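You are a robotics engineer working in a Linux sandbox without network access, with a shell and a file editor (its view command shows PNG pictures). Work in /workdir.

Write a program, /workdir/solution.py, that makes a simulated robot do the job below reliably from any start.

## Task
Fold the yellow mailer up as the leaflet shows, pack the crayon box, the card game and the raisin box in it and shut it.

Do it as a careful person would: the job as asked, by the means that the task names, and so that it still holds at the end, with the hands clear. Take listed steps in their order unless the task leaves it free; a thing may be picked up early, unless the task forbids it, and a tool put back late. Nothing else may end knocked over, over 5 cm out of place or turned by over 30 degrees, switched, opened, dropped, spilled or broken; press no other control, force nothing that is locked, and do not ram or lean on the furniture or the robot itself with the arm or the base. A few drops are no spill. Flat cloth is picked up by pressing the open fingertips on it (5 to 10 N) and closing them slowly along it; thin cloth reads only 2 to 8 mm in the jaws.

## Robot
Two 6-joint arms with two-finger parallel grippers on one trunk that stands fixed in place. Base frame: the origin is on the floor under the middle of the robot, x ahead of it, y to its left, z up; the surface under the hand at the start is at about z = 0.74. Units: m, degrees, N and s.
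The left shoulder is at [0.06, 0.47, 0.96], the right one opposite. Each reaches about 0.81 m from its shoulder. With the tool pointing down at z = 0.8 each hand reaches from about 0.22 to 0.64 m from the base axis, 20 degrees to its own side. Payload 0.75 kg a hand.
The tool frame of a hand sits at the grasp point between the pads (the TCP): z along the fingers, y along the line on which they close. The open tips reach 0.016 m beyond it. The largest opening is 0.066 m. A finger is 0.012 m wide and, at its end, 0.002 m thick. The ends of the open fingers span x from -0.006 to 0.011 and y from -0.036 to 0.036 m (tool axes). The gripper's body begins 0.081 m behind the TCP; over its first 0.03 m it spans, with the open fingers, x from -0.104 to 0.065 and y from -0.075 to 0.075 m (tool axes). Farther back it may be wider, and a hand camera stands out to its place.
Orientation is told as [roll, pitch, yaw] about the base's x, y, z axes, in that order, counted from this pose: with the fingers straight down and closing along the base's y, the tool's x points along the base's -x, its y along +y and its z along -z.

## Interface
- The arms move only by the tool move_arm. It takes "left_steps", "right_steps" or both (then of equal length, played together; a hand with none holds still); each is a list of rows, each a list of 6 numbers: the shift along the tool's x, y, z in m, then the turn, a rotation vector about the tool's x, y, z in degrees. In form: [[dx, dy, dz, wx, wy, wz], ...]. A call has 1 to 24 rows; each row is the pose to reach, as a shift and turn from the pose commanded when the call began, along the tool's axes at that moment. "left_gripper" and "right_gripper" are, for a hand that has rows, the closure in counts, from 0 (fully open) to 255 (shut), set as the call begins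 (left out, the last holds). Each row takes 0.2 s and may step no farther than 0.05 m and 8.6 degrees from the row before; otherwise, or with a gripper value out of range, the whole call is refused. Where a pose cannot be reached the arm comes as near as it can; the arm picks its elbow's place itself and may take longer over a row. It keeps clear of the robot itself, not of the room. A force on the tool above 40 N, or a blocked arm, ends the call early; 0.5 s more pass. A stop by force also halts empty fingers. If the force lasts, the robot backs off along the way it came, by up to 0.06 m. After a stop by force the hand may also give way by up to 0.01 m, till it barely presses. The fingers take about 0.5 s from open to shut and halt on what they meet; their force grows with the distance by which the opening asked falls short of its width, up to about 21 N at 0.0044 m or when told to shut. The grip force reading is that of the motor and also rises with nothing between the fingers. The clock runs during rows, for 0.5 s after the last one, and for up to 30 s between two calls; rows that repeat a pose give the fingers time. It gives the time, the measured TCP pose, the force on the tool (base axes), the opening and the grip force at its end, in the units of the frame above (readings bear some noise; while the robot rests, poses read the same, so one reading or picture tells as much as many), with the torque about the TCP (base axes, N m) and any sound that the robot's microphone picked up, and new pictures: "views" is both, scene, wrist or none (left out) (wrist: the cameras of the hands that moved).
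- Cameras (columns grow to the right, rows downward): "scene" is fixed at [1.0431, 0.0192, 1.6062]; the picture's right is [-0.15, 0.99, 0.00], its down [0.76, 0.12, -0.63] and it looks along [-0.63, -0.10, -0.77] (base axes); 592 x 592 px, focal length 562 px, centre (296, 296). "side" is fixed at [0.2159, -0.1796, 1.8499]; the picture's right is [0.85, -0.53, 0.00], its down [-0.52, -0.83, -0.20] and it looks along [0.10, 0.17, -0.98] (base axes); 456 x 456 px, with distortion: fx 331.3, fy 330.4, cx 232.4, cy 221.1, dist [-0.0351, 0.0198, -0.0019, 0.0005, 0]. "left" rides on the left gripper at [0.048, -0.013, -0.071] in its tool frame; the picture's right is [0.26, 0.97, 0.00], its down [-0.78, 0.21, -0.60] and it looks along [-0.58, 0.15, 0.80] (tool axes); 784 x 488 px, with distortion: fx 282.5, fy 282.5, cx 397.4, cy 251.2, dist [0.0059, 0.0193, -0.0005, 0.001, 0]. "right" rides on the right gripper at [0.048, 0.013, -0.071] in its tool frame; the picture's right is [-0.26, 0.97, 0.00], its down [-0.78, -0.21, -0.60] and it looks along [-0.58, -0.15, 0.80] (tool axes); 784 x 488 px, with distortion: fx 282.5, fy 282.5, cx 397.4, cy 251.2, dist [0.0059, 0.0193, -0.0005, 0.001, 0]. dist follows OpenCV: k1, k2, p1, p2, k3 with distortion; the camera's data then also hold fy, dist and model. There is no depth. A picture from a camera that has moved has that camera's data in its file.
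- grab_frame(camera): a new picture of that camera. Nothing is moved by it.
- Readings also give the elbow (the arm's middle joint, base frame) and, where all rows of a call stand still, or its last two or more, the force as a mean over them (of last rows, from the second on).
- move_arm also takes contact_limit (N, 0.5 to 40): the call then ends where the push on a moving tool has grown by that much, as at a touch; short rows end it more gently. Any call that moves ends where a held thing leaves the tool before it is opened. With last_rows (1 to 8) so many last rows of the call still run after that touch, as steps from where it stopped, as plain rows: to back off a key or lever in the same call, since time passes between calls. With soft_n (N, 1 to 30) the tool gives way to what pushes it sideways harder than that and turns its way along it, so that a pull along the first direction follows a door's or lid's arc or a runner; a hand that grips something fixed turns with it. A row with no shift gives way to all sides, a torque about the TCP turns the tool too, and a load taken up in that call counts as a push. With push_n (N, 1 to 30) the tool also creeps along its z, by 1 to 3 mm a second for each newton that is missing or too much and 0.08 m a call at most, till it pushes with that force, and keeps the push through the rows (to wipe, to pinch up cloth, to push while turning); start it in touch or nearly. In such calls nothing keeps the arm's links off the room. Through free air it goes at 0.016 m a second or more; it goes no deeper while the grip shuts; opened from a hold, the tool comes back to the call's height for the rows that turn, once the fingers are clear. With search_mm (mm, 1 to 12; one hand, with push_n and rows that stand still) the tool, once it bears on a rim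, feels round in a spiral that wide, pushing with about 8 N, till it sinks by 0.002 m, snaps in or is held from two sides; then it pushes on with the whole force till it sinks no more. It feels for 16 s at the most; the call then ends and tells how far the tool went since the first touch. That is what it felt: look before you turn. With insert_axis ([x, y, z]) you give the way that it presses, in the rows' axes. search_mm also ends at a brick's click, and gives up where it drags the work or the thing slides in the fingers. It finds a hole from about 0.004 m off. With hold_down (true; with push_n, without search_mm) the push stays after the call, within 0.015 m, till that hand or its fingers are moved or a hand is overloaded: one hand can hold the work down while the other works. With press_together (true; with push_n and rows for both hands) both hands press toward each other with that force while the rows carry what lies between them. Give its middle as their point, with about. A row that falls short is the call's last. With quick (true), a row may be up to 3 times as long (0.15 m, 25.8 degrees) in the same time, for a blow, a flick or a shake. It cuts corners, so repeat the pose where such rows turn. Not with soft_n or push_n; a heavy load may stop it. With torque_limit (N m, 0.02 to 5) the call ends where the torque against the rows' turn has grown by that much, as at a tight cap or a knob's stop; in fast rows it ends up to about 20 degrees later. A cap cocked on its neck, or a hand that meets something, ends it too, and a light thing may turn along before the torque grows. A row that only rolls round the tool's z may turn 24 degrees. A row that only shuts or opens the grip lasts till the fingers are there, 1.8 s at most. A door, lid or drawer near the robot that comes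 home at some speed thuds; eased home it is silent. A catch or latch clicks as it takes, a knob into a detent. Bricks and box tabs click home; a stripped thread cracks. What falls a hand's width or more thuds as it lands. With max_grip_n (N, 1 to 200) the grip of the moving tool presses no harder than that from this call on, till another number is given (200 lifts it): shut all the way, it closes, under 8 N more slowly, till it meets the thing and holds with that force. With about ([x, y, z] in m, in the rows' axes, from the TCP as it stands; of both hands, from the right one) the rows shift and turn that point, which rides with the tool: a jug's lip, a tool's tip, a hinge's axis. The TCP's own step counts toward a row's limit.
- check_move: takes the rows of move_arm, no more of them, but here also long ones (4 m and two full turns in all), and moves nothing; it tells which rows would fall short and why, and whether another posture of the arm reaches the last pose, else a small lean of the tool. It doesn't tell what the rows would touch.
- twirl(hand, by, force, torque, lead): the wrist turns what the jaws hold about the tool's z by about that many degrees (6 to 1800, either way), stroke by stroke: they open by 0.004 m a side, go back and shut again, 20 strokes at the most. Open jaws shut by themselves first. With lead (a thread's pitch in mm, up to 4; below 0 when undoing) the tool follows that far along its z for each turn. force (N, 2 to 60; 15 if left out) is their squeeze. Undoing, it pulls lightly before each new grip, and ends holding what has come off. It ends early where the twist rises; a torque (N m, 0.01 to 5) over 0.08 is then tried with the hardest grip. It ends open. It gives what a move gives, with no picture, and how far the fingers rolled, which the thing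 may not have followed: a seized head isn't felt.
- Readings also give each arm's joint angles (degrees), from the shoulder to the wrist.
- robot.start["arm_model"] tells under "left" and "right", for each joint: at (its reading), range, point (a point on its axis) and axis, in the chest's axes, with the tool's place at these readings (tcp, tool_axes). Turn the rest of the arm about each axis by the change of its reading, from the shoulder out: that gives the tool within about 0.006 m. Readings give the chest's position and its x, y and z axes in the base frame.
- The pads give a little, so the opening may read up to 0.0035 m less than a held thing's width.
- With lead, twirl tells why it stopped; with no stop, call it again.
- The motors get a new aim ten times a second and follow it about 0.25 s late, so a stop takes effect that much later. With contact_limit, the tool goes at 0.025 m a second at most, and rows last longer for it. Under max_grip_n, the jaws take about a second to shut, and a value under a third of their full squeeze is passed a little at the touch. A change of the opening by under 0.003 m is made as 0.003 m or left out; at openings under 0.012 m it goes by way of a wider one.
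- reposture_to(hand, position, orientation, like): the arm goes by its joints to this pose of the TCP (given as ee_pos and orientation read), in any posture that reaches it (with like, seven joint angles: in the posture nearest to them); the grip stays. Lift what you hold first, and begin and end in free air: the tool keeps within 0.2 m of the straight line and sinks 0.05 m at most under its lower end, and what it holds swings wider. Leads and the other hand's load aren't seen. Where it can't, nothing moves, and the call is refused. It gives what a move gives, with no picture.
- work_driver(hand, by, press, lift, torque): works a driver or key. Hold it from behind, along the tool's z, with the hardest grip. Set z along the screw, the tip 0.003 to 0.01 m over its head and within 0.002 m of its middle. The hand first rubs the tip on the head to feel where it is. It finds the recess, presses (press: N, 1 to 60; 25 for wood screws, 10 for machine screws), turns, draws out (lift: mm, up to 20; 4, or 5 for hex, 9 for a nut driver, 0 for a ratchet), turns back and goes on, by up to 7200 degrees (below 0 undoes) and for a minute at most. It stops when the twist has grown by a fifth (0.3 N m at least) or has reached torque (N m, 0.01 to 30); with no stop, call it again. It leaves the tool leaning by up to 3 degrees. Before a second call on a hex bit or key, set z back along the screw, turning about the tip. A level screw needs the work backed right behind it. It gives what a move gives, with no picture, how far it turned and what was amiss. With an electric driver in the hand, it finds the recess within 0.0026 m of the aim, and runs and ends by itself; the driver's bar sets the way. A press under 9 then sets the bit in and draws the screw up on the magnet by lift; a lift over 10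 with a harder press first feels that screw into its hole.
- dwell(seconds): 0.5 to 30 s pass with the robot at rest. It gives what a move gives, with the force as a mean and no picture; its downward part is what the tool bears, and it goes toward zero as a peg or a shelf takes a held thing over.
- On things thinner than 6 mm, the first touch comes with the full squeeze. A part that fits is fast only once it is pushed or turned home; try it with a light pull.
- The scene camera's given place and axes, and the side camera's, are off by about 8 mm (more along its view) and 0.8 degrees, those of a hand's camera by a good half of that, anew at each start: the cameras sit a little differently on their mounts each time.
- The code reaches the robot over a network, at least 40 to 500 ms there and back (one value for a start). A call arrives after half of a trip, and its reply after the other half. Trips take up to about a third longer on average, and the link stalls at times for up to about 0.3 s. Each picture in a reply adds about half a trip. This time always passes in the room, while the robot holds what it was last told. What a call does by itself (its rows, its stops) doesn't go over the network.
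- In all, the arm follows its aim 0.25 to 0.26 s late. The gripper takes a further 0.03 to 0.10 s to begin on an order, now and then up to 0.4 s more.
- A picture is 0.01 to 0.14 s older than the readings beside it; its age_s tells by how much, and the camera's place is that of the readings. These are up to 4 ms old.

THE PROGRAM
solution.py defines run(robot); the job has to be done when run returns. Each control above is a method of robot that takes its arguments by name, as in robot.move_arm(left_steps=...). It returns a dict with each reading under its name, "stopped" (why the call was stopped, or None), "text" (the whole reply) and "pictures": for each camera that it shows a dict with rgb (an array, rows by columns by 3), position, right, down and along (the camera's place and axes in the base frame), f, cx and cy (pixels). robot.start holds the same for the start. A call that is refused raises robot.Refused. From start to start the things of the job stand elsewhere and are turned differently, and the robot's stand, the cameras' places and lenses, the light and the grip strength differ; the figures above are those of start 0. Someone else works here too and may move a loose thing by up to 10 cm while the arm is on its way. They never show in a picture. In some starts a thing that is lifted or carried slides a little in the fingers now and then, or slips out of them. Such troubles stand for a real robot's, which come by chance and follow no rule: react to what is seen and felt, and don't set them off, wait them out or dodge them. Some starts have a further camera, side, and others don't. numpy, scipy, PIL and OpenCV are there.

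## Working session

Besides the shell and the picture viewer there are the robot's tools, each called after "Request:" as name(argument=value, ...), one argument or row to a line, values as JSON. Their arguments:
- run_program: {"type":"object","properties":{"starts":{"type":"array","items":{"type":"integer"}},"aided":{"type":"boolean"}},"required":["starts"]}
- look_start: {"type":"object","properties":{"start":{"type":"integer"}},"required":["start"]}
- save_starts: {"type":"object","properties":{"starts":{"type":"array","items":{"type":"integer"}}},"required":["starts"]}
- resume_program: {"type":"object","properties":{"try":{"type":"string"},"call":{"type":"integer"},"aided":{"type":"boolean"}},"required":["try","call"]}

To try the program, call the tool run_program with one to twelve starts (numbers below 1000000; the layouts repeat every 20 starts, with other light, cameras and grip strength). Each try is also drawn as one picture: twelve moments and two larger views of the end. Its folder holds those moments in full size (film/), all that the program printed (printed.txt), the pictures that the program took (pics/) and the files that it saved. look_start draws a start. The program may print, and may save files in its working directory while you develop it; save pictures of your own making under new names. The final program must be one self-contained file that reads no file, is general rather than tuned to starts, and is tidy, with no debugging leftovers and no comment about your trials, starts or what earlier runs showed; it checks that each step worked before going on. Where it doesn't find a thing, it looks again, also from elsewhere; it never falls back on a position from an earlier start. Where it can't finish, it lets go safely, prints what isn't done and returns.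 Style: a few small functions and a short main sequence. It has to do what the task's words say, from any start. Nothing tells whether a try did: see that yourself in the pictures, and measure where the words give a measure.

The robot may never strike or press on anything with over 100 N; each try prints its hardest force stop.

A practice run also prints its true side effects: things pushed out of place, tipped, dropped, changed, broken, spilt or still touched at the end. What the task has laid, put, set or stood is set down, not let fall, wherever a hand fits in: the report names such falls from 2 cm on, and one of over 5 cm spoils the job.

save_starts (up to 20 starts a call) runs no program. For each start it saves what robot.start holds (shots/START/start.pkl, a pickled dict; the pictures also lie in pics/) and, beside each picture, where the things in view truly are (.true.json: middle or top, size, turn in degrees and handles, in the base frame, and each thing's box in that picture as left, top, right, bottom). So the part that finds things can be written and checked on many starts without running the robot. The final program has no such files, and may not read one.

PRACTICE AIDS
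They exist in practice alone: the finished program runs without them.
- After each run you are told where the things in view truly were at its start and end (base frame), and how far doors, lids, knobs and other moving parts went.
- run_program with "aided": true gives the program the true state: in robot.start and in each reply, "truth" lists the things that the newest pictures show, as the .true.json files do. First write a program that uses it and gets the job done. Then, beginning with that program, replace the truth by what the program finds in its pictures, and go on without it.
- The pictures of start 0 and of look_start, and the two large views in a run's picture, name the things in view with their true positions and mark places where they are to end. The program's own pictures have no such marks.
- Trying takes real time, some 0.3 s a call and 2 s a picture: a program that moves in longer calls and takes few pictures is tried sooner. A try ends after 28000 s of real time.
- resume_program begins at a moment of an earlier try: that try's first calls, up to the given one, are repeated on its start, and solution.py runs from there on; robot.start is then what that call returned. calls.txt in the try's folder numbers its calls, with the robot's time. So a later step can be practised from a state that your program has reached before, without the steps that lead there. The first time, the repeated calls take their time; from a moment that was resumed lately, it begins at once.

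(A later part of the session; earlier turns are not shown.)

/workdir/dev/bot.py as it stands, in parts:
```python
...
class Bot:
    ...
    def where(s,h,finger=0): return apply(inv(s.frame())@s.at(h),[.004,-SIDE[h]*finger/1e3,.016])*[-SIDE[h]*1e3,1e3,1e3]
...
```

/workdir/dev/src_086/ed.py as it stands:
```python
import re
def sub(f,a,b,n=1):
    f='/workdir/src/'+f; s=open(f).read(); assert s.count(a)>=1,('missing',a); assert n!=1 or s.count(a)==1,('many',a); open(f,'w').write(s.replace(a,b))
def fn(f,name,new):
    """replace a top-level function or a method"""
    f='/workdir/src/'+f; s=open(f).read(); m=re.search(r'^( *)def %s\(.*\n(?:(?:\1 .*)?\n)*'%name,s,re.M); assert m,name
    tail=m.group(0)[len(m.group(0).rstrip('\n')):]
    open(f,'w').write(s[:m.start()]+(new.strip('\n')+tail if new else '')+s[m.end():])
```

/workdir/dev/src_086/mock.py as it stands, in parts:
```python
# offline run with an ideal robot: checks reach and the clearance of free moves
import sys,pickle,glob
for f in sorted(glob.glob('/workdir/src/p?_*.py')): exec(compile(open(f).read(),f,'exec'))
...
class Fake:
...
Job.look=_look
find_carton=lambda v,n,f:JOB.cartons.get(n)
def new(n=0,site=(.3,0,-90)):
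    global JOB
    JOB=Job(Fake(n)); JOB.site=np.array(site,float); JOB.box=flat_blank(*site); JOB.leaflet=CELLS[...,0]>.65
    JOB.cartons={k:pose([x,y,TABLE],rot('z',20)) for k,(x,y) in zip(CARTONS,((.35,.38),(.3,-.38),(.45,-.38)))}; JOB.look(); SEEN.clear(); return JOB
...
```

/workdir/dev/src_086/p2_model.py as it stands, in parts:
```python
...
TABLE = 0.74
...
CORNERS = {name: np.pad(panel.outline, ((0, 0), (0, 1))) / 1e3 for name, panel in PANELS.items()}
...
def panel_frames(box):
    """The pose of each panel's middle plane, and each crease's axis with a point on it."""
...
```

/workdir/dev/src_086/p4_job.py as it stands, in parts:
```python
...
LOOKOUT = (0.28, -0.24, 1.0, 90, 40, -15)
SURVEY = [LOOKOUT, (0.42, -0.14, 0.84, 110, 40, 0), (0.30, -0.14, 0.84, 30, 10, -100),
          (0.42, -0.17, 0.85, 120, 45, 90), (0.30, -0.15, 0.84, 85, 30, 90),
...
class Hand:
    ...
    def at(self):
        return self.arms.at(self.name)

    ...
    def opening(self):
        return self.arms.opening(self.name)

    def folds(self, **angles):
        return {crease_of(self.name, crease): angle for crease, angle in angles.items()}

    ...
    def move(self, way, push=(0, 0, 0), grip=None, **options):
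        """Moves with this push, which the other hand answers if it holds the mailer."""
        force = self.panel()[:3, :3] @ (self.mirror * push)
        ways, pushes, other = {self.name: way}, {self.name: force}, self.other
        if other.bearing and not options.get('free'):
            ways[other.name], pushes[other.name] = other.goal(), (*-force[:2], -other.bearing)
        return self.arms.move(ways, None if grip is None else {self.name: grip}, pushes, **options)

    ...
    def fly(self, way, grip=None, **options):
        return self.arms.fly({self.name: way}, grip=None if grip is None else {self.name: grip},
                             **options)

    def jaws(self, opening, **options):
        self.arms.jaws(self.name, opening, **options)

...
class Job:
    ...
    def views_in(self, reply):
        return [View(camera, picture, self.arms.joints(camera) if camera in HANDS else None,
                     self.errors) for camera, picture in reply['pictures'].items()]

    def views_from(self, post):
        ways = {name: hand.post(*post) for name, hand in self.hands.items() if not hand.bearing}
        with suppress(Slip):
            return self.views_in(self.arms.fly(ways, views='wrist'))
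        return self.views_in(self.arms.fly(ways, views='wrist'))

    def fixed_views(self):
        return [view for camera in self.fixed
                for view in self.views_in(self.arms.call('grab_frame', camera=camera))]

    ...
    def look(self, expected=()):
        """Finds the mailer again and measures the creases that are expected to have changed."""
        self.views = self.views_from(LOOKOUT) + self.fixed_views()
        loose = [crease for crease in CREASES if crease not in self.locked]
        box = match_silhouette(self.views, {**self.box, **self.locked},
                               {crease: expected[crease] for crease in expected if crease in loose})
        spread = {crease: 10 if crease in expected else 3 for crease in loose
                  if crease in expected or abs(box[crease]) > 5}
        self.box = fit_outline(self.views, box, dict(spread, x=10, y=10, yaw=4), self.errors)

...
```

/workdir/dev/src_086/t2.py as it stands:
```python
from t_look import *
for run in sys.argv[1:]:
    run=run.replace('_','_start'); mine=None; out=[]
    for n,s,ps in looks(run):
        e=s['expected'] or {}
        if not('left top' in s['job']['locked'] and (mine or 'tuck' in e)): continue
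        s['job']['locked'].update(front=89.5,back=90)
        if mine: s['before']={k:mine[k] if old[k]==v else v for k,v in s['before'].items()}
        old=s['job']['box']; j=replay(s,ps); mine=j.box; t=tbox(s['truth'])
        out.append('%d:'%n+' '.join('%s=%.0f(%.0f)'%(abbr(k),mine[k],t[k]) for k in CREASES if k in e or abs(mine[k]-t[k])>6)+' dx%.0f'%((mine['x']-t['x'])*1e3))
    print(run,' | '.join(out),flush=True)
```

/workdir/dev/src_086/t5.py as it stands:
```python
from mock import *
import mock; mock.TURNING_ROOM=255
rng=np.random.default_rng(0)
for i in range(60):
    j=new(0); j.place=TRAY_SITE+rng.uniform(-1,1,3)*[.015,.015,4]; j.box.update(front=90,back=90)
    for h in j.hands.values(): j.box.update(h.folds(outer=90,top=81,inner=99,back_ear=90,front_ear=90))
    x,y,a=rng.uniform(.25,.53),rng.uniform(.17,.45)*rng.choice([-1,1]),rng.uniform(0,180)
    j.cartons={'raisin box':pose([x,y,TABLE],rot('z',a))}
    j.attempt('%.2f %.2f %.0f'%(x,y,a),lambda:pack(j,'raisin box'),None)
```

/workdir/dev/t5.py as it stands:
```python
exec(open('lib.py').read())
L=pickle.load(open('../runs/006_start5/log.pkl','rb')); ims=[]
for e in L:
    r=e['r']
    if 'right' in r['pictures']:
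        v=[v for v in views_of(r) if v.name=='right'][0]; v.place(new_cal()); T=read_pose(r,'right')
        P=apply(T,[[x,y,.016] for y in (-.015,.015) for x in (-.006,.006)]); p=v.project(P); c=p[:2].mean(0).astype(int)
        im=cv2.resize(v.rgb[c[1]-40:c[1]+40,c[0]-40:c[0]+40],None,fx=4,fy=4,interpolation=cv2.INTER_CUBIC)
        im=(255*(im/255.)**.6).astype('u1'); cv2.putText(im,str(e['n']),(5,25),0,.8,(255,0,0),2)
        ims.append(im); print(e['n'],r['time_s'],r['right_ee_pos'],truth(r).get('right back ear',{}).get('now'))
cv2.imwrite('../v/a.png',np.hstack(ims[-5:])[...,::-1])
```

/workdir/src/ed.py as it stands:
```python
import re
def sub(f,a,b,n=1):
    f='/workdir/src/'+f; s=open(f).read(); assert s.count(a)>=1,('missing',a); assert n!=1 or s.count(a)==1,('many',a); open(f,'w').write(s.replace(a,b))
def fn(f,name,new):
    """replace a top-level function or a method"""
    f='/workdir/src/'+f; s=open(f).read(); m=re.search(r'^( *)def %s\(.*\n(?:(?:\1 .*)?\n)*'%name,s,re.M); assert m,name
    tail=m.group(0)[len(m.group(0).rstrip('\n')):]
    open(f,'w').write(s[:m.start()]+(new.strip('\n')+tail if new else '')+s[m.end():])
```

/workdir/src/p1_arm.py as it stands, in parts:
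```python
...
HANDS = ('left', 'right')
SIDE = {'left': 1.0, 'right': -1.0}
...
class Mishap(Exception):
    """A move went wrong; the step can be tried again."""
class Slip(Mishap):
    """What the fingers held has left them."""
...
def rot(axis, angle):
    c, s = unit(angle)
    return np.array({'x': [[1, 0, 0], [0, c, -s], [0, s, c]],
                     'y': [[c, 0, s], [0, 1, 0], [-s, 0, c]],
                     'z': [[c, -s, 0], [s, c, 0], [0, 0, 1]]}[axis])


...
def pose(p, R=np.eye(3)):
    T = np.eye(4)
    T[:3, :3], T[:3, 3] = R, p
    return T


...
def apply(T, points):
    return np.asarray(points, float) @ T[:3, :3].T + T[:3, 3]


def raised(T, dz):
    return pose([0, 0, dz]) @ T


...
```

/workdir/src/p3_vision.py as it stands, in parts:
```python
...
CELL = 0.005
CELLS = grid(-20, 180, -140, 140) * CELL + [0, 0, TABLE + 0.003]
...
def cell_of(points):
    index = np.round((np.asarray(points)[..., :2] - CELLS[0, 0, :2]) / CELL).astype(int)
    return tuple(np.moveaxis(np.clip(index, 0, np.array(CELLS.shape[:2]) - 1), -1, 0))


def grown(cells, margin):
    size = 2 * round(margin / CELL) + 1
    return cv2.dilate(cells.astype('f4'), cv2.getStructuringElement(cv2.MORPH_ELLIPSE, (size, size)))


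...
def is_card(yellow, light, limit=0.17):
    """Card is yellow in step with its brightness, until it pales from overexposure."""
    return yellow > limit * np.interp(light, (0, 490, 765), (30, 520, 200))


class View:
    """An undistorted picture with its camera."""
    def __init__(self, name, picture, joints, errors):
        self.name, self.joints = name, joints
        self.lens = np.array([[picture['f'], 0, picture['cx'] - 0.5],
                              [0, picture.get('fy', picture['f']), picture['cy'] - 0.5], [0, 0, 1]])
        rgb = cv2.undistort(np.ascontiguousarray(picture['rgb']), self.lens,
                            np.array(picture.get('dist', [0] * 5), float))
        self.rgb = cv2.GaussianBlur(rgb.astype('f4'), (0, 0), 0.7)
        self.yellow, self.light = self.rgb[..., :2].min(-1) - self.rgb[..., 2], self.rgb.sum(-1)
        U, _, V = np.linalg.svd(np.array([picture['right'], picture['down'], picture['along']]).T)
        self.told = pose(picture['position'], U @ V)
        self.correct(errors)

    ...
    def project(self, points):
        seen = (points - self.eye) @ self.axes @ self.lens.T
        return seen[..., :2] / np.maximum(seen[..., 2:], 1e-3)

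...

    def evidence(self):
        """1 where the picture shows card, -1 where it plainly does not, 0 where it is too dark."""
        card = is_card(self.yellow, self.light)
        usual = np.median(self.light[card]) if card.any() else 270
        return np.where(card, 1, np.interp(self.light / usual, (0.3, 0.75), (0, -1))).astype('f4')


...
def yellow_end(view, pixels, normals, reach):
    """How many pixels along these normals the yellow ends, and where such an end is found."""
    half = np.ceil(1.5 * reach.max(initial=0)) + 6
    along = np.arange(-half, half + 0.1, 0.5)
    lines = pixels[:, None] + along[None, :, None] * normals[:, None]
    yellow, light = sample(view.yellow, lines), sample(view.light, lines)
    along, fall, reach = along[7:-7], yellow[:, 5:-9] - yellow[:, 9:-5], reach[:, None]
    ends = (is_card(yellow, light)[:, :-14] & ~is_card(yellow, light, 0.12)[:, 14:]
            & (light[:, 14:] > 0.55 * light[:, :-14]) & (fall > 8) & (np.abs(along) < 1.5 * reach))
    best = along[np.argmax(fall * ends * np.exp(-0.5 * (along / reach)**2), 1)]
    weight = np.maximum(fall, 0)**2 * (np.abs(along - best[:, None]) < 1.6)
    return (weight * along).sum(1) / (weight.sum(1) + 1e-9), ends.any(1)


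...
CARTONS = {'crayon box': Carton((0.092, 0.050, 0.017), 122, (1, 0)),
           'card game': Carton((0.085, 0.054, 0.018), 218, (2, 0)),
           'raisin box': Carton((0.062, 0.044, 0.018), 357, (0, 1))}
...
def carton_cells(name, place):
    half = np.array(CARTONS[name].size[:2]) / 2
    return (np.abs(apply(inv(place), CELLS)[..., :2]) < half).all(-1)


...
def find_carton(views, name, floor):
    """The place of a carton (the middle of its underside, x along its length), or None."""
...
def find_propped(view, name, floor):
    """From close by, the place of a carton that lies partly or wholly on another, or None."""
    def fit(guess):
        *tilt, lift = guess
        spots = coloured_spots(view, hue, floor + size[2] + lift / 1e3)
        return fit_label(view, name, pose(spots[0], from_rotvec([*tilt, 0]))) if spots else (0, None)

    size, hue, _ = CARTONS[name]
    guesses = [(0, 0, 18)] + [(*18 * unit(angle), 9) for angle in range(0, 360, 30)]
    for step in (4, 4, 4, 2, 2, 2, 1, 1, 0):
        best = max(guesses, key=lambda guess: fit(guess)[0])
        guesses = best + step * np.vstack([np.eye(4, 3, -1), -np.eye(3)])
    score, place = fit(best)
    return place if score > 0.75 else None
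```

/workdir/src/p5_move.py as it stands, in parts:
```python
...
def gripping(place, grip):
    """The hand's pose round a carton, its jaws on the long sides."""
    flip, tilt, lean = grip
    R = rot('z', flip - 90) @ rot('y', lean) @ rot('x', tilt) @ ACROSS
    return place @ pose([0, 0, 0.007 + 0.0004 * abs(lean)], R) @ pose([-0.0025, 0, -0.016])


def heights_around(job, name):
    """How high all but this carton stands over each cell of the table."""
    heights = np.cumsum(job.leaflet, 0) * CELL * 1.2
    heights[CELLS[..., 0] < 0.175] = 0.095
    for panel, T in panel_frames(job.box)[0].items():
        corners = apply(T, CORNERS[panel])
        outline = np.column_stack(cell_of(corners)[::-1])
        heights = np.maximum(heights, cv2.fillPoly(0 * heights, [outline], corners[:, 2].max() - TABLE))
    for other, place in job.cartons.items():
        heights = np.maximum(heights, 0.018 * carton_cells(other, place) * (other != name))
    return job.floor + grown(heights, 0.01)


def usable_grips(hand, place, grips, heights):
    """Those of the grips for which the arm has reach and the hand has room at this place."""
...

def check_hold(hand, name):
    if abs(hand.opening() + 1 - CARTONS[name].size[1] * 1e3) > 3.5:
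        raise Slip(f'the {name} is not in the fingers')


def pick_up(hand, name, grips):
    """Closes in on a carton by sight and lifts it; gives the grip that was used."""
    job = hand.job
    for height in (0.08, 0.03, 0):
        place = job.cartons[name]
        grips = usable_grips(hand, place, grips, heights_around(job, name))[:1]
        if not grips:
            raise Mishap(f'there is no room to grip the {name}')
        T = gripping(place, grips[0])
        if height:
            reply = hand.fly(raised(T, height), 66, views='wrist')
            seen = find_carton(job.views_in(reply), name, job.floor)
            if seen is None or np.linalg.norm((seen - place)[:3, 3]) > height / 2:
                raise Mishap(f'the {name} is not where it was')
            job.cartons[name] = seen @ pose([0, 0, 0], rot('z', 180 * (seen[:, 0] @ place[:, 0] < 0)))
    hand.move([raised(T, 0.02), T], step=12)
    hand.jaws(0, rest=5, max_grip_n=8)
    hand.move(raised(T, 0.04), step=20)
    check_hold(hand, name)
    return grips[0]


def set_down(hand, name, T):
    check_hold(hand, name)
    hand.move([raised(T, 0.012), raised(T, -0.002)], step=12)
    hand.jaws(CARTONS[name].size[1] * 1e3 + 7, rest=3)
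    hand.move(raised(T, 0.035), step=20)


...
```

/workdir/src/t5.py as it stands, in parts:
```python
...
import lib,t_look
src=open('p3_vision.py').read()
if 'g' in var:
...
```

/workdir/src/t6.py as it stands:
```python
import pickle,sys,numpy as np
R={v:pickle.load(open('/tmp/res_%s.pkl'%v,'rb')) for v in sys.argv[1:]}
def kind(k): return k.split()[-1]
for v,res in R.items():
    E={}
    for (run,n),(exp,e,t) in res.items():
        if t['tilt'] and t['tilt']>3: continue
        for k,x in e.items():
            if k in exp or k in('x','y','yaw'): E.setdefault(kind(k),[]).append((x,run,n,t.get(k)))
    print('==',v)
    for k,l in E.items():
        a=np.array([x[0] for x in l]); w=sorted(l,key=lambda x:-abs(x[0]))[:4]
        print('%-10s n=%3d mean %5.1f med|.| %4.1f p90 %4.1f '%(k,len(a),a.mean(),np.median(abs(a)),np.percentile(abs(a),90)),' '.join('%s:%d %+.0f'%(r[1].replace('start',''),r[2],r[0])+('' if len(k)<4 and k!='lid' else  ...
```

```bash
cd /workdir/src; python - <<'EOF'
from ed import *
sub('p3_vision.py',"guesses = [(0, 0, 18)] + [","guesses = [(0, 0, 0), (0, 0, 18)] + [")
fn('p5_move.py','heights_around','''
def heights_around(job, *ignored):
    """How high all but these cartons stands over each cell of the table."""
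    heights = np.cumsum(job.leaflet, 0) * CELL * 1.2
    heights[CELLS[..., 0] < 0.175] = 0.095
    for panel, T in panel_frames(job.box)[0].items():
        corners = apply(T, CORNERS[panel])
        outline, top = np.column_stack(cell_of(corners)[::-1]), corners[:, 2].max() - TABLE
        heights = np.maximum(heights, cv2.fillPoly(0 * heights, [outline], top))
    for name, place in job.cartons.items():
        heights = np.maximum(heights, 0.018 * carton_cells(name, place) * (name not in ignored))
    return job.floor + grown(heights, 0.01)
''')
fn('p5_move.py','check_hold','''
def width_of(name):
    return CARTONS[name].size[1] * 1e3


def check_hold(hand, name):
    if abs(hand.opening() + 1 - width_of(name)) > 3.5:
        raise Slip(f'the {name} is not in the fingers')


def choose_grip(hand, name, grips):
    """The first grip that has room, or else one whose fingers only brush another carton."""
    job = hand.job
    for heights in (heights_around(job, name), heights_around(job, *CARTONS)):
        for grip in usable_grips(hand, job.cartons[name], grips, heights):
            return grip
    raise Mishap(f'there is no room to grip the {name}')


def look_closer(hand, name, grip, height):
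    """Measures a carton's place again, with the open hand at this height over it."""
    job, place = hand.job, hand.job.cartons[name]
    view, = job.views_in(hand.fly(raised(gripping(place, grip), height), 66, views='wrist'))
    seen = find_carton([view], name, job.floor)
    if seen is None:
        seen = find_propped(view, name, job.floor)
    if seen is None or np.linalg.norm((seen - place)[:2, 3]) > height / 2:
        raise Mishap(f'the {name} is not where it was')
    job.cartons[name] = seen @ pose([0, 0, 0], rot('z', 180 * (seen[:, 0] @ place[:, 0] < 0)))
''')
fn('p5_move.py','pick_up','''
def pick_up(hand, name, grips):
    """Closes in on a carton by sight and lifts it; gives the grip that was used."""
    grip = choose_grip(hand, name, grips)
    for height in (0.08, 0.03):
        look_closer(hand, name, grip, height)
        grip = choose_grip(hand, name, [grip] + grips)
    T = gripping(hand.job.cartons[name], grip)
    hand.move([raised(T, 0.02), T], grip=width_of(name) + 12, step=12)
    hand.jaws(0, rest=5, max_grip_n=8)
    hand.move(raised(T, 0.04), step=20)
    check_hold(hand, name)
    return grip
''')
sub('p5_move.py',"hand.jaws(CARTONS[name].size[1] * 1e3 + 7, rest=3)","hand.jaws(width_of(name) + 7, rest=3)")
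sub('p4_job.py','''SURVEY = [LOOKOUT,''','''FACING_THE_LID = (0.27, -0.13, 0.99, 25, 38, 0)
SURVEY = [LOOKOUT,''')
sub('p4_job.py','''        self.views = self.views_from(LOOKOUT) + self.fixed_views()
        loose''','''        wings = any('wing' in crease for crease in expected)  # these may stand edge-on to the lookout
        posts = [LOOKOUT, FACING_THE_LID, LOOKOUT] if wings else [LOOKOUT]
        self.views = [view for post in posts for view in self.views_from(post)] + self.fixed_views()
        loose''')
EOF
sed -i 's/^import sys,pickle,glob$/import sys,pickle,glob\nfrom itertools import product/' mock.py
python - <<'EOF'
exec(open('/workdir/src/mock.py').read().split("if __name__")[0])
np.set_printoptions(suppress=True,precision=2)
j=new(0); j.box.update(x=.385,y=0,yaw=-90,front=90,back=90,tuck=55)
for h in j.hands.values(): j.box.update(h.folds(outer=90,top=81,inner=99,front_ear=90,back_ear=90))
j.box['right wing']=24; j.box['left wing']=98
ims=[]
for post in (LOOKOUT,FACING_THE_LID,LOOKOUT):
    j.views_from(post); print(SEEN,{h:a.target.round() for h,a in j.arms.arm.items()})
    if post==FACING_THE_LID:
      for h in HANDS:
        T=j.arms.at(h); s=SIDE[h]
        R=np.array([[.26*s,.97,0],[-.78,.21*s,-.6],[-.58,.15*s,.8]])@T[:3,:3].T
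        p=dict(Fake(0).start['pictures'][h],position=apply(T,[.048,-.013*s,-.071]),right=R[0],down=R[1],along=R[2])
        v=View(h,p,None,j.errors); im=v.rgb.astype('u1').copy()
        for n,F in panel_frames(j.box)[0].items(): cv2.polylines(im,[np.clip(v.project(apply(F,CORNERS[n]))*8,-3e4,3e4).astype('i4')],True,(255,0,255),1,cv2.LINE_AA,3)
        ims.append(im)
cv2.imwrite('/workdir/v/a.png',cv2.resize(np.hstack(ims),None,fx=.7,fy=.7)[...,::-1])
EOF
```

```text
{} {'left': array([-25., -18., 130., -44.,  58., 101.]), 'right': array([  25.,  -18.,  130.,   44.,   58., -101.])}
{} {'left': array([-71.,  -6., 119.,  38.,  46., -68.]), 'right': array([ 71.,  -6., 119., -38.,  46.,  68.])}
{} {'left': array([-25., -18., 130., -44.,  58., 101.]), 'right': array([  25.,  -18.,  130.,   44.,   58., -101.])}
```

View /workdir/v/a.png

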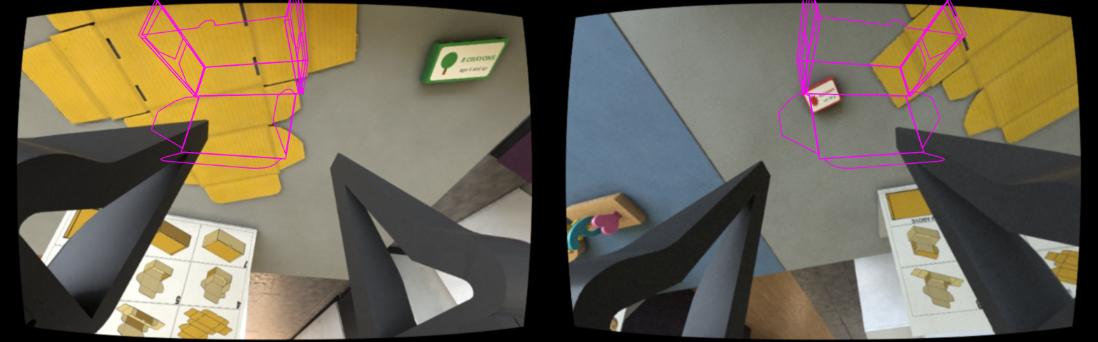

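```bash
cd /workdir/src; timeout 550 python mocklay.py 2>&1 | cut -c1-170 | tail -22; ls /tmp/res_gy.pkl && python t6.py gy
```

```text
    ~~~~~~~~~~^^^^^^^^^^^^^^^^^^^^^^^^^^^^^^^^^^^^^^^
  File "/workdir/src/p5_move.py", line 156, in clear_away
    job.attempt(f'clearing the {name} away', lambda: park(locate(job, name), name, cells), is_clear, tries=5)
    ~~~~~~~~~~~^^^^^^^^^^^^^^^^^^^^^^^^^^^^^^^^^^^^^^^^^^^^^^^^^^^^^^^^^^^^^^^^^^^^^^^^^^^^^^^^^^^^^^^^^^^^^^
  File "/workdir/src/mocklay.py", line 10, in _attempt
    try: action(); LOG.append(what.split()[2][:4])
         ~~~~~~^^
  File "/workdir/src/p5_move.py", line 156, in <lambda>
    job.attempt(f'clearing the {name} away', lambda: park(locate(job, name), name, cells), is_clear, tries=5)
                                                     ~~~~^^^^^^^^^^^^^^^^^^^^^^^^^^^^^^^^
  File "/workdir/src/p5_move.py", line 144, in park
    carry(hand, name, PACKING_GRIPS + OTHER_GRIPS, deliver)
    ~~~~~^^^^^^^^^^^^^^^^^^^^^^^^^^^^^^^^^^^^^^^^^^^^^^^^^^
  File "/workdir/src/p5_move.py", line 109, in carry
    grip = pick_up(hand, name, grips)
  File "/workdir/src/p5_move.py", line 90, in pick_up
    look_closer(hand, name, grip, height)
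    ~~~~~~~~~~~^^^^^^^^^^^^^^^^^^^^^^^^^^
  File "/workdir/src/p5_move.py", line 77, in look_closer
    view, = job.views_in(hand.fly(raised(gripping(place, grip), height), 66, views='wrist'))
    ^^^^^
ValueError: not enough values to unpack (expected 1, got 0)ls: cannot access '/tmp/res_gy.pkl': No such file or directory
```

```bash
cd /workdir/src; sed -i 's/^find_carton=lambda v,n,f:JOB.cartons.get(n)/&\nJob.views_in=lambda s,r:[None]/' mock.py; timeout 550 python mocklay.py 2>&1 | cut -c1-170 | tail -22; python mock.py | cut -c1-260; ls /tmp/res_gy.pkl && python t6.py gy
```

```text
0 [0.3, 0.0, -90.0] cray blan
1 [0.3, 0.0, -90.0] blan cray
2 [0.3, 0.0, -90.0] blan rais
3 [0.3, 0.0, -90.0] blan cray card rais
4 [0.3, 0.0, -90.0] blan
5 [0.28, 0.0, -90.0] blan
6 [0.3, 0.0, -90.0] cray blan
7 [0.3, 0.0, -90.0] blan card
8 [0.3, 0.0, -90.0] blan cray
9 [0.3, 0.0, -90.0] card rais blan
10 [0.3, 0.0, -90.0] blan cray card
11 [0.3, 0.0, -90.0] blan
12 [0.3, 0.0, -90.0] card blan blan
13 [0.3, 0.0, -90.0] blan cray rais blan blan blan
14 [0.3, 0.0, -90.0] cray blan
15 [0.3, 0.0, -90.0] card blan rais
16 [0.3, 0.0, -90.0] blan blan blan blan
17 [0.3, 0.0, -90.0] card blan rais
18 [0.3, 0.0, -90.0] blan blan
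19 [0.3, 0.0, -90.0] card blan rais
raising the back | raise_back<_attempt: l.d405~tuck=0 r.d405~tuck=0 l.d405~LW=1 r.d405~RW=1 | release<raise_back<_attempt: l.rail~tuck=1 l.d405~tuck=2 r.rail~tuck=1 r.d405~tuck=2
folding the front | hold_down<loosen_front<_attempt: l.d405~LBE=6 | bear<hold_down<loosen_front: l.d405~LBE=6 | pry<loosen_front<_attempt: l.d405~LBE=6 hands=18 | withdraw<_attempt: l.d405~LBE=6
folding the front | hold_down<start_front<_attempt: r.d405~RBE=7 | bear<hold_down<start_front: r.d405~RBE=7 | pry<start_front<_attempt: r.d405~RBE=7 | withdraw<_attempt: r.d405~RBE=7
folding the front | hold_down<fold_front<_attempt: l.d405~LBE=8 | bear<hold_down<fold_front: l.d405~LBE=8 | fold_front<_attempt: l.d405~LBE=8 hands=18 | swing<fold_front<_attempt: l.d405~LBE=8 hands=9 | withdraw<_attempt: l.d405~LBE=8
folding the right front_ear | fold_front_ear<_attempt: hands=17
folding the left front_ear | fold_front_ear<_attempt: hands=17
creasing the right wall | crease_top<_attempt: r.cam~RFE=2 hands=19
creasing the left wall | crease_top<_attempt: l.cam~LFE=2 hands=19
locking the right wall | press_on<wrap_side<roll_side: r.j5=7 r.cam~RI=6 | withdraw<_attempt: r.tip~RI=0 r.tip~RT=7
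locking the left wall | press_on<wrap_side<roll_side: l.cam~LI=6 l.cam~LW=5 | withdraw<_attempt: l.tip~LI=0 l.tip~LT=7 r.tip~RFE=1 r.tip~RT=1
shutting the lid | press_on<shut_lid<_attempt: l.cam~tuck=2 l.rail~tuck=1 l.jump=-36 l.rail~LW=1
[497, 1480.0]ls: cannot access '/tmp/res_gy.pkl': No such file or directory
```

```bash
cd /workdir/src; for i in $(seq 50); do [ -f /tmp/res_gy.pkl ] && break; sleep 10; done; cat /tmp/gy.out; python t6.py gy
```

```text
Traceback (most recent call last):
  File "/workdir/src/t6.py", line 2, in <module>
    R={v:pickle.load(open('/tmp/res_%s.pkl'%v,'rb')) for v in sys.argv[1:]}
                     ~~~~^^^^^^^^^^^^^^^^^^^^^^^^^^
FileNotFoundError: [Errno 2] No such file or directory: '/tmp/res_gy.pkl'
```

```bash
ps aux | grep t5.py | head -3; sleep 100; cd /workdir/src; python t6.py gy
```

```text
agent     3599  0.0  0.0   4320  2636 ?        S    21:35   0:00 grep t5.py
== gy
x          n=349 mean  -1.7 med|.|  2.1 p90  4.2  085_1:778 -6 085_1:725 -6 085_1:769 -6 085_1:635 -6
y          n=349 mean  -1.0 med|.|  1.2 p90  5.3  085_10:438 -8 085_10:653 -8 085_10:261 -8 085_10:473 -8
yaw        n=349 mean   0.0 med|.|  0.3 p90  0.8  085_10:363 -1 085_15:442 -1 085_10:285 -1 085_15:115 -1
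back_ear   n= 68 mean   2.1 med|.|  2.7 p90  4.2  086_25:157 +5(86) 086_25:135 +5(96) 086_24:137 +5(87) 085_1:161 +5(87)
back       n= 43 mean  -0.2 med|.|  0.2 p90  0.6  085_1:456 -1(91) 086_33:477 -1(90) 085_1:497 -1(90) 085_1:161 -1(47)
lid        n= 63 mean  -1.3 med|.|  1.9 p90  5.9  085_15:671 -7(92) 085_15:689 -6(92) 085_15:680 -6(92) 085_15:662 -6(91)
front_ear  n= 76 mean   1.0 med|.|  1.2 p90  2.9  085_10:261 -23(10) 086_33:302 +4(-27) 085_14:251 +4(-25) 086_33:302 +4(-27)
front      n= 38 mean  -0.3 med|.|  1.8 p90  3.0  086_18:242 -4(20) 086_24:298 +4(95) 086_25:199 -3(8) 086_32:267 -3(20)
inner      n= 65 mean   1.2 med|.|  0.8 p90  2.2  086_25:358 +16(2) 086_25:291 +4(6) 086_19:349 +3(9) 085_15:310 +3(9)
outer      n= 42 mean  -1.0 med|.|  0.4 p90  1.3  085_1:433 -40(86) 086_33:444 +2(18) 085_14:378 -2(12) 085_10:438 -1(11)
tuck       n= 28 mean  -0.3 med|.|  0.4 p90  1.5  086_32:609 -3(56) 086_18:569 -3(56) 086_25:564 +2(55) 086_33:596 +2(54)
wing       n= 24 mean   7.0 med|.|  3.0 p90  6.4  085_1:660 +89(24) 085_14:595 +7(94) 085_1:686 +6(96) 086_33:635 +6(96)
```

```bash
cd /workdir/src; python - <<'EOF'
from ed import *
fn('p3_vision.py','evidence','''
    def evidence(self):
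        """1 where the picture shows card, -1 where it plainly does not, 0 where it is too dark."""
        bare = np.interp(self.light / self.card_light, (0.3, 0.75), (0, 1))
        return np.where(self.card, 1, -bare).astype('f4')
''')
sub('p3_vision.py','''        U, _, V = np''','''        self.card = is_card(self.yellow, self.light)
        self.card_light = np.median(self.light[self.card]) if self.card.any() else 270
        U, _, V = np''')
sub('p3_vision.py','''    ends = (is_card(yellow, light)[:, :-14] & ~is_card(yellow, light, 0.12)[:, 14:]
            & (light[:, 14:] > 0.55 * light[:, :-14]) & (fall > 8) & (np.abs(along) < 1.5 * reach))
''','''    hidden = light[:, 14:] < np.minimum(0.55 * light[:, :-14], 0.42 * view.card_light)
    ends = (is_card(yellow, light)[:, :-14] & ~is_card(yellow, light, 0.12)[:, 14:] & ~hidden
            & (fall > 8) & (np.abs(along) < 1.5 * reach))
''')
EOF
python t2.py 086_33 | cut -c1-600; ./mk dbg
```

```text
086_start33 596:lid=3(1) tuck=56(54) dx-4 | 609: dx-3 | 635:lid=-2(-1) RW=102(96) dx-4 | 661:lid=-2(-1) LW=103(100) dx-3 | 683:lid=86(91) tuck=88(88) dx-4
```

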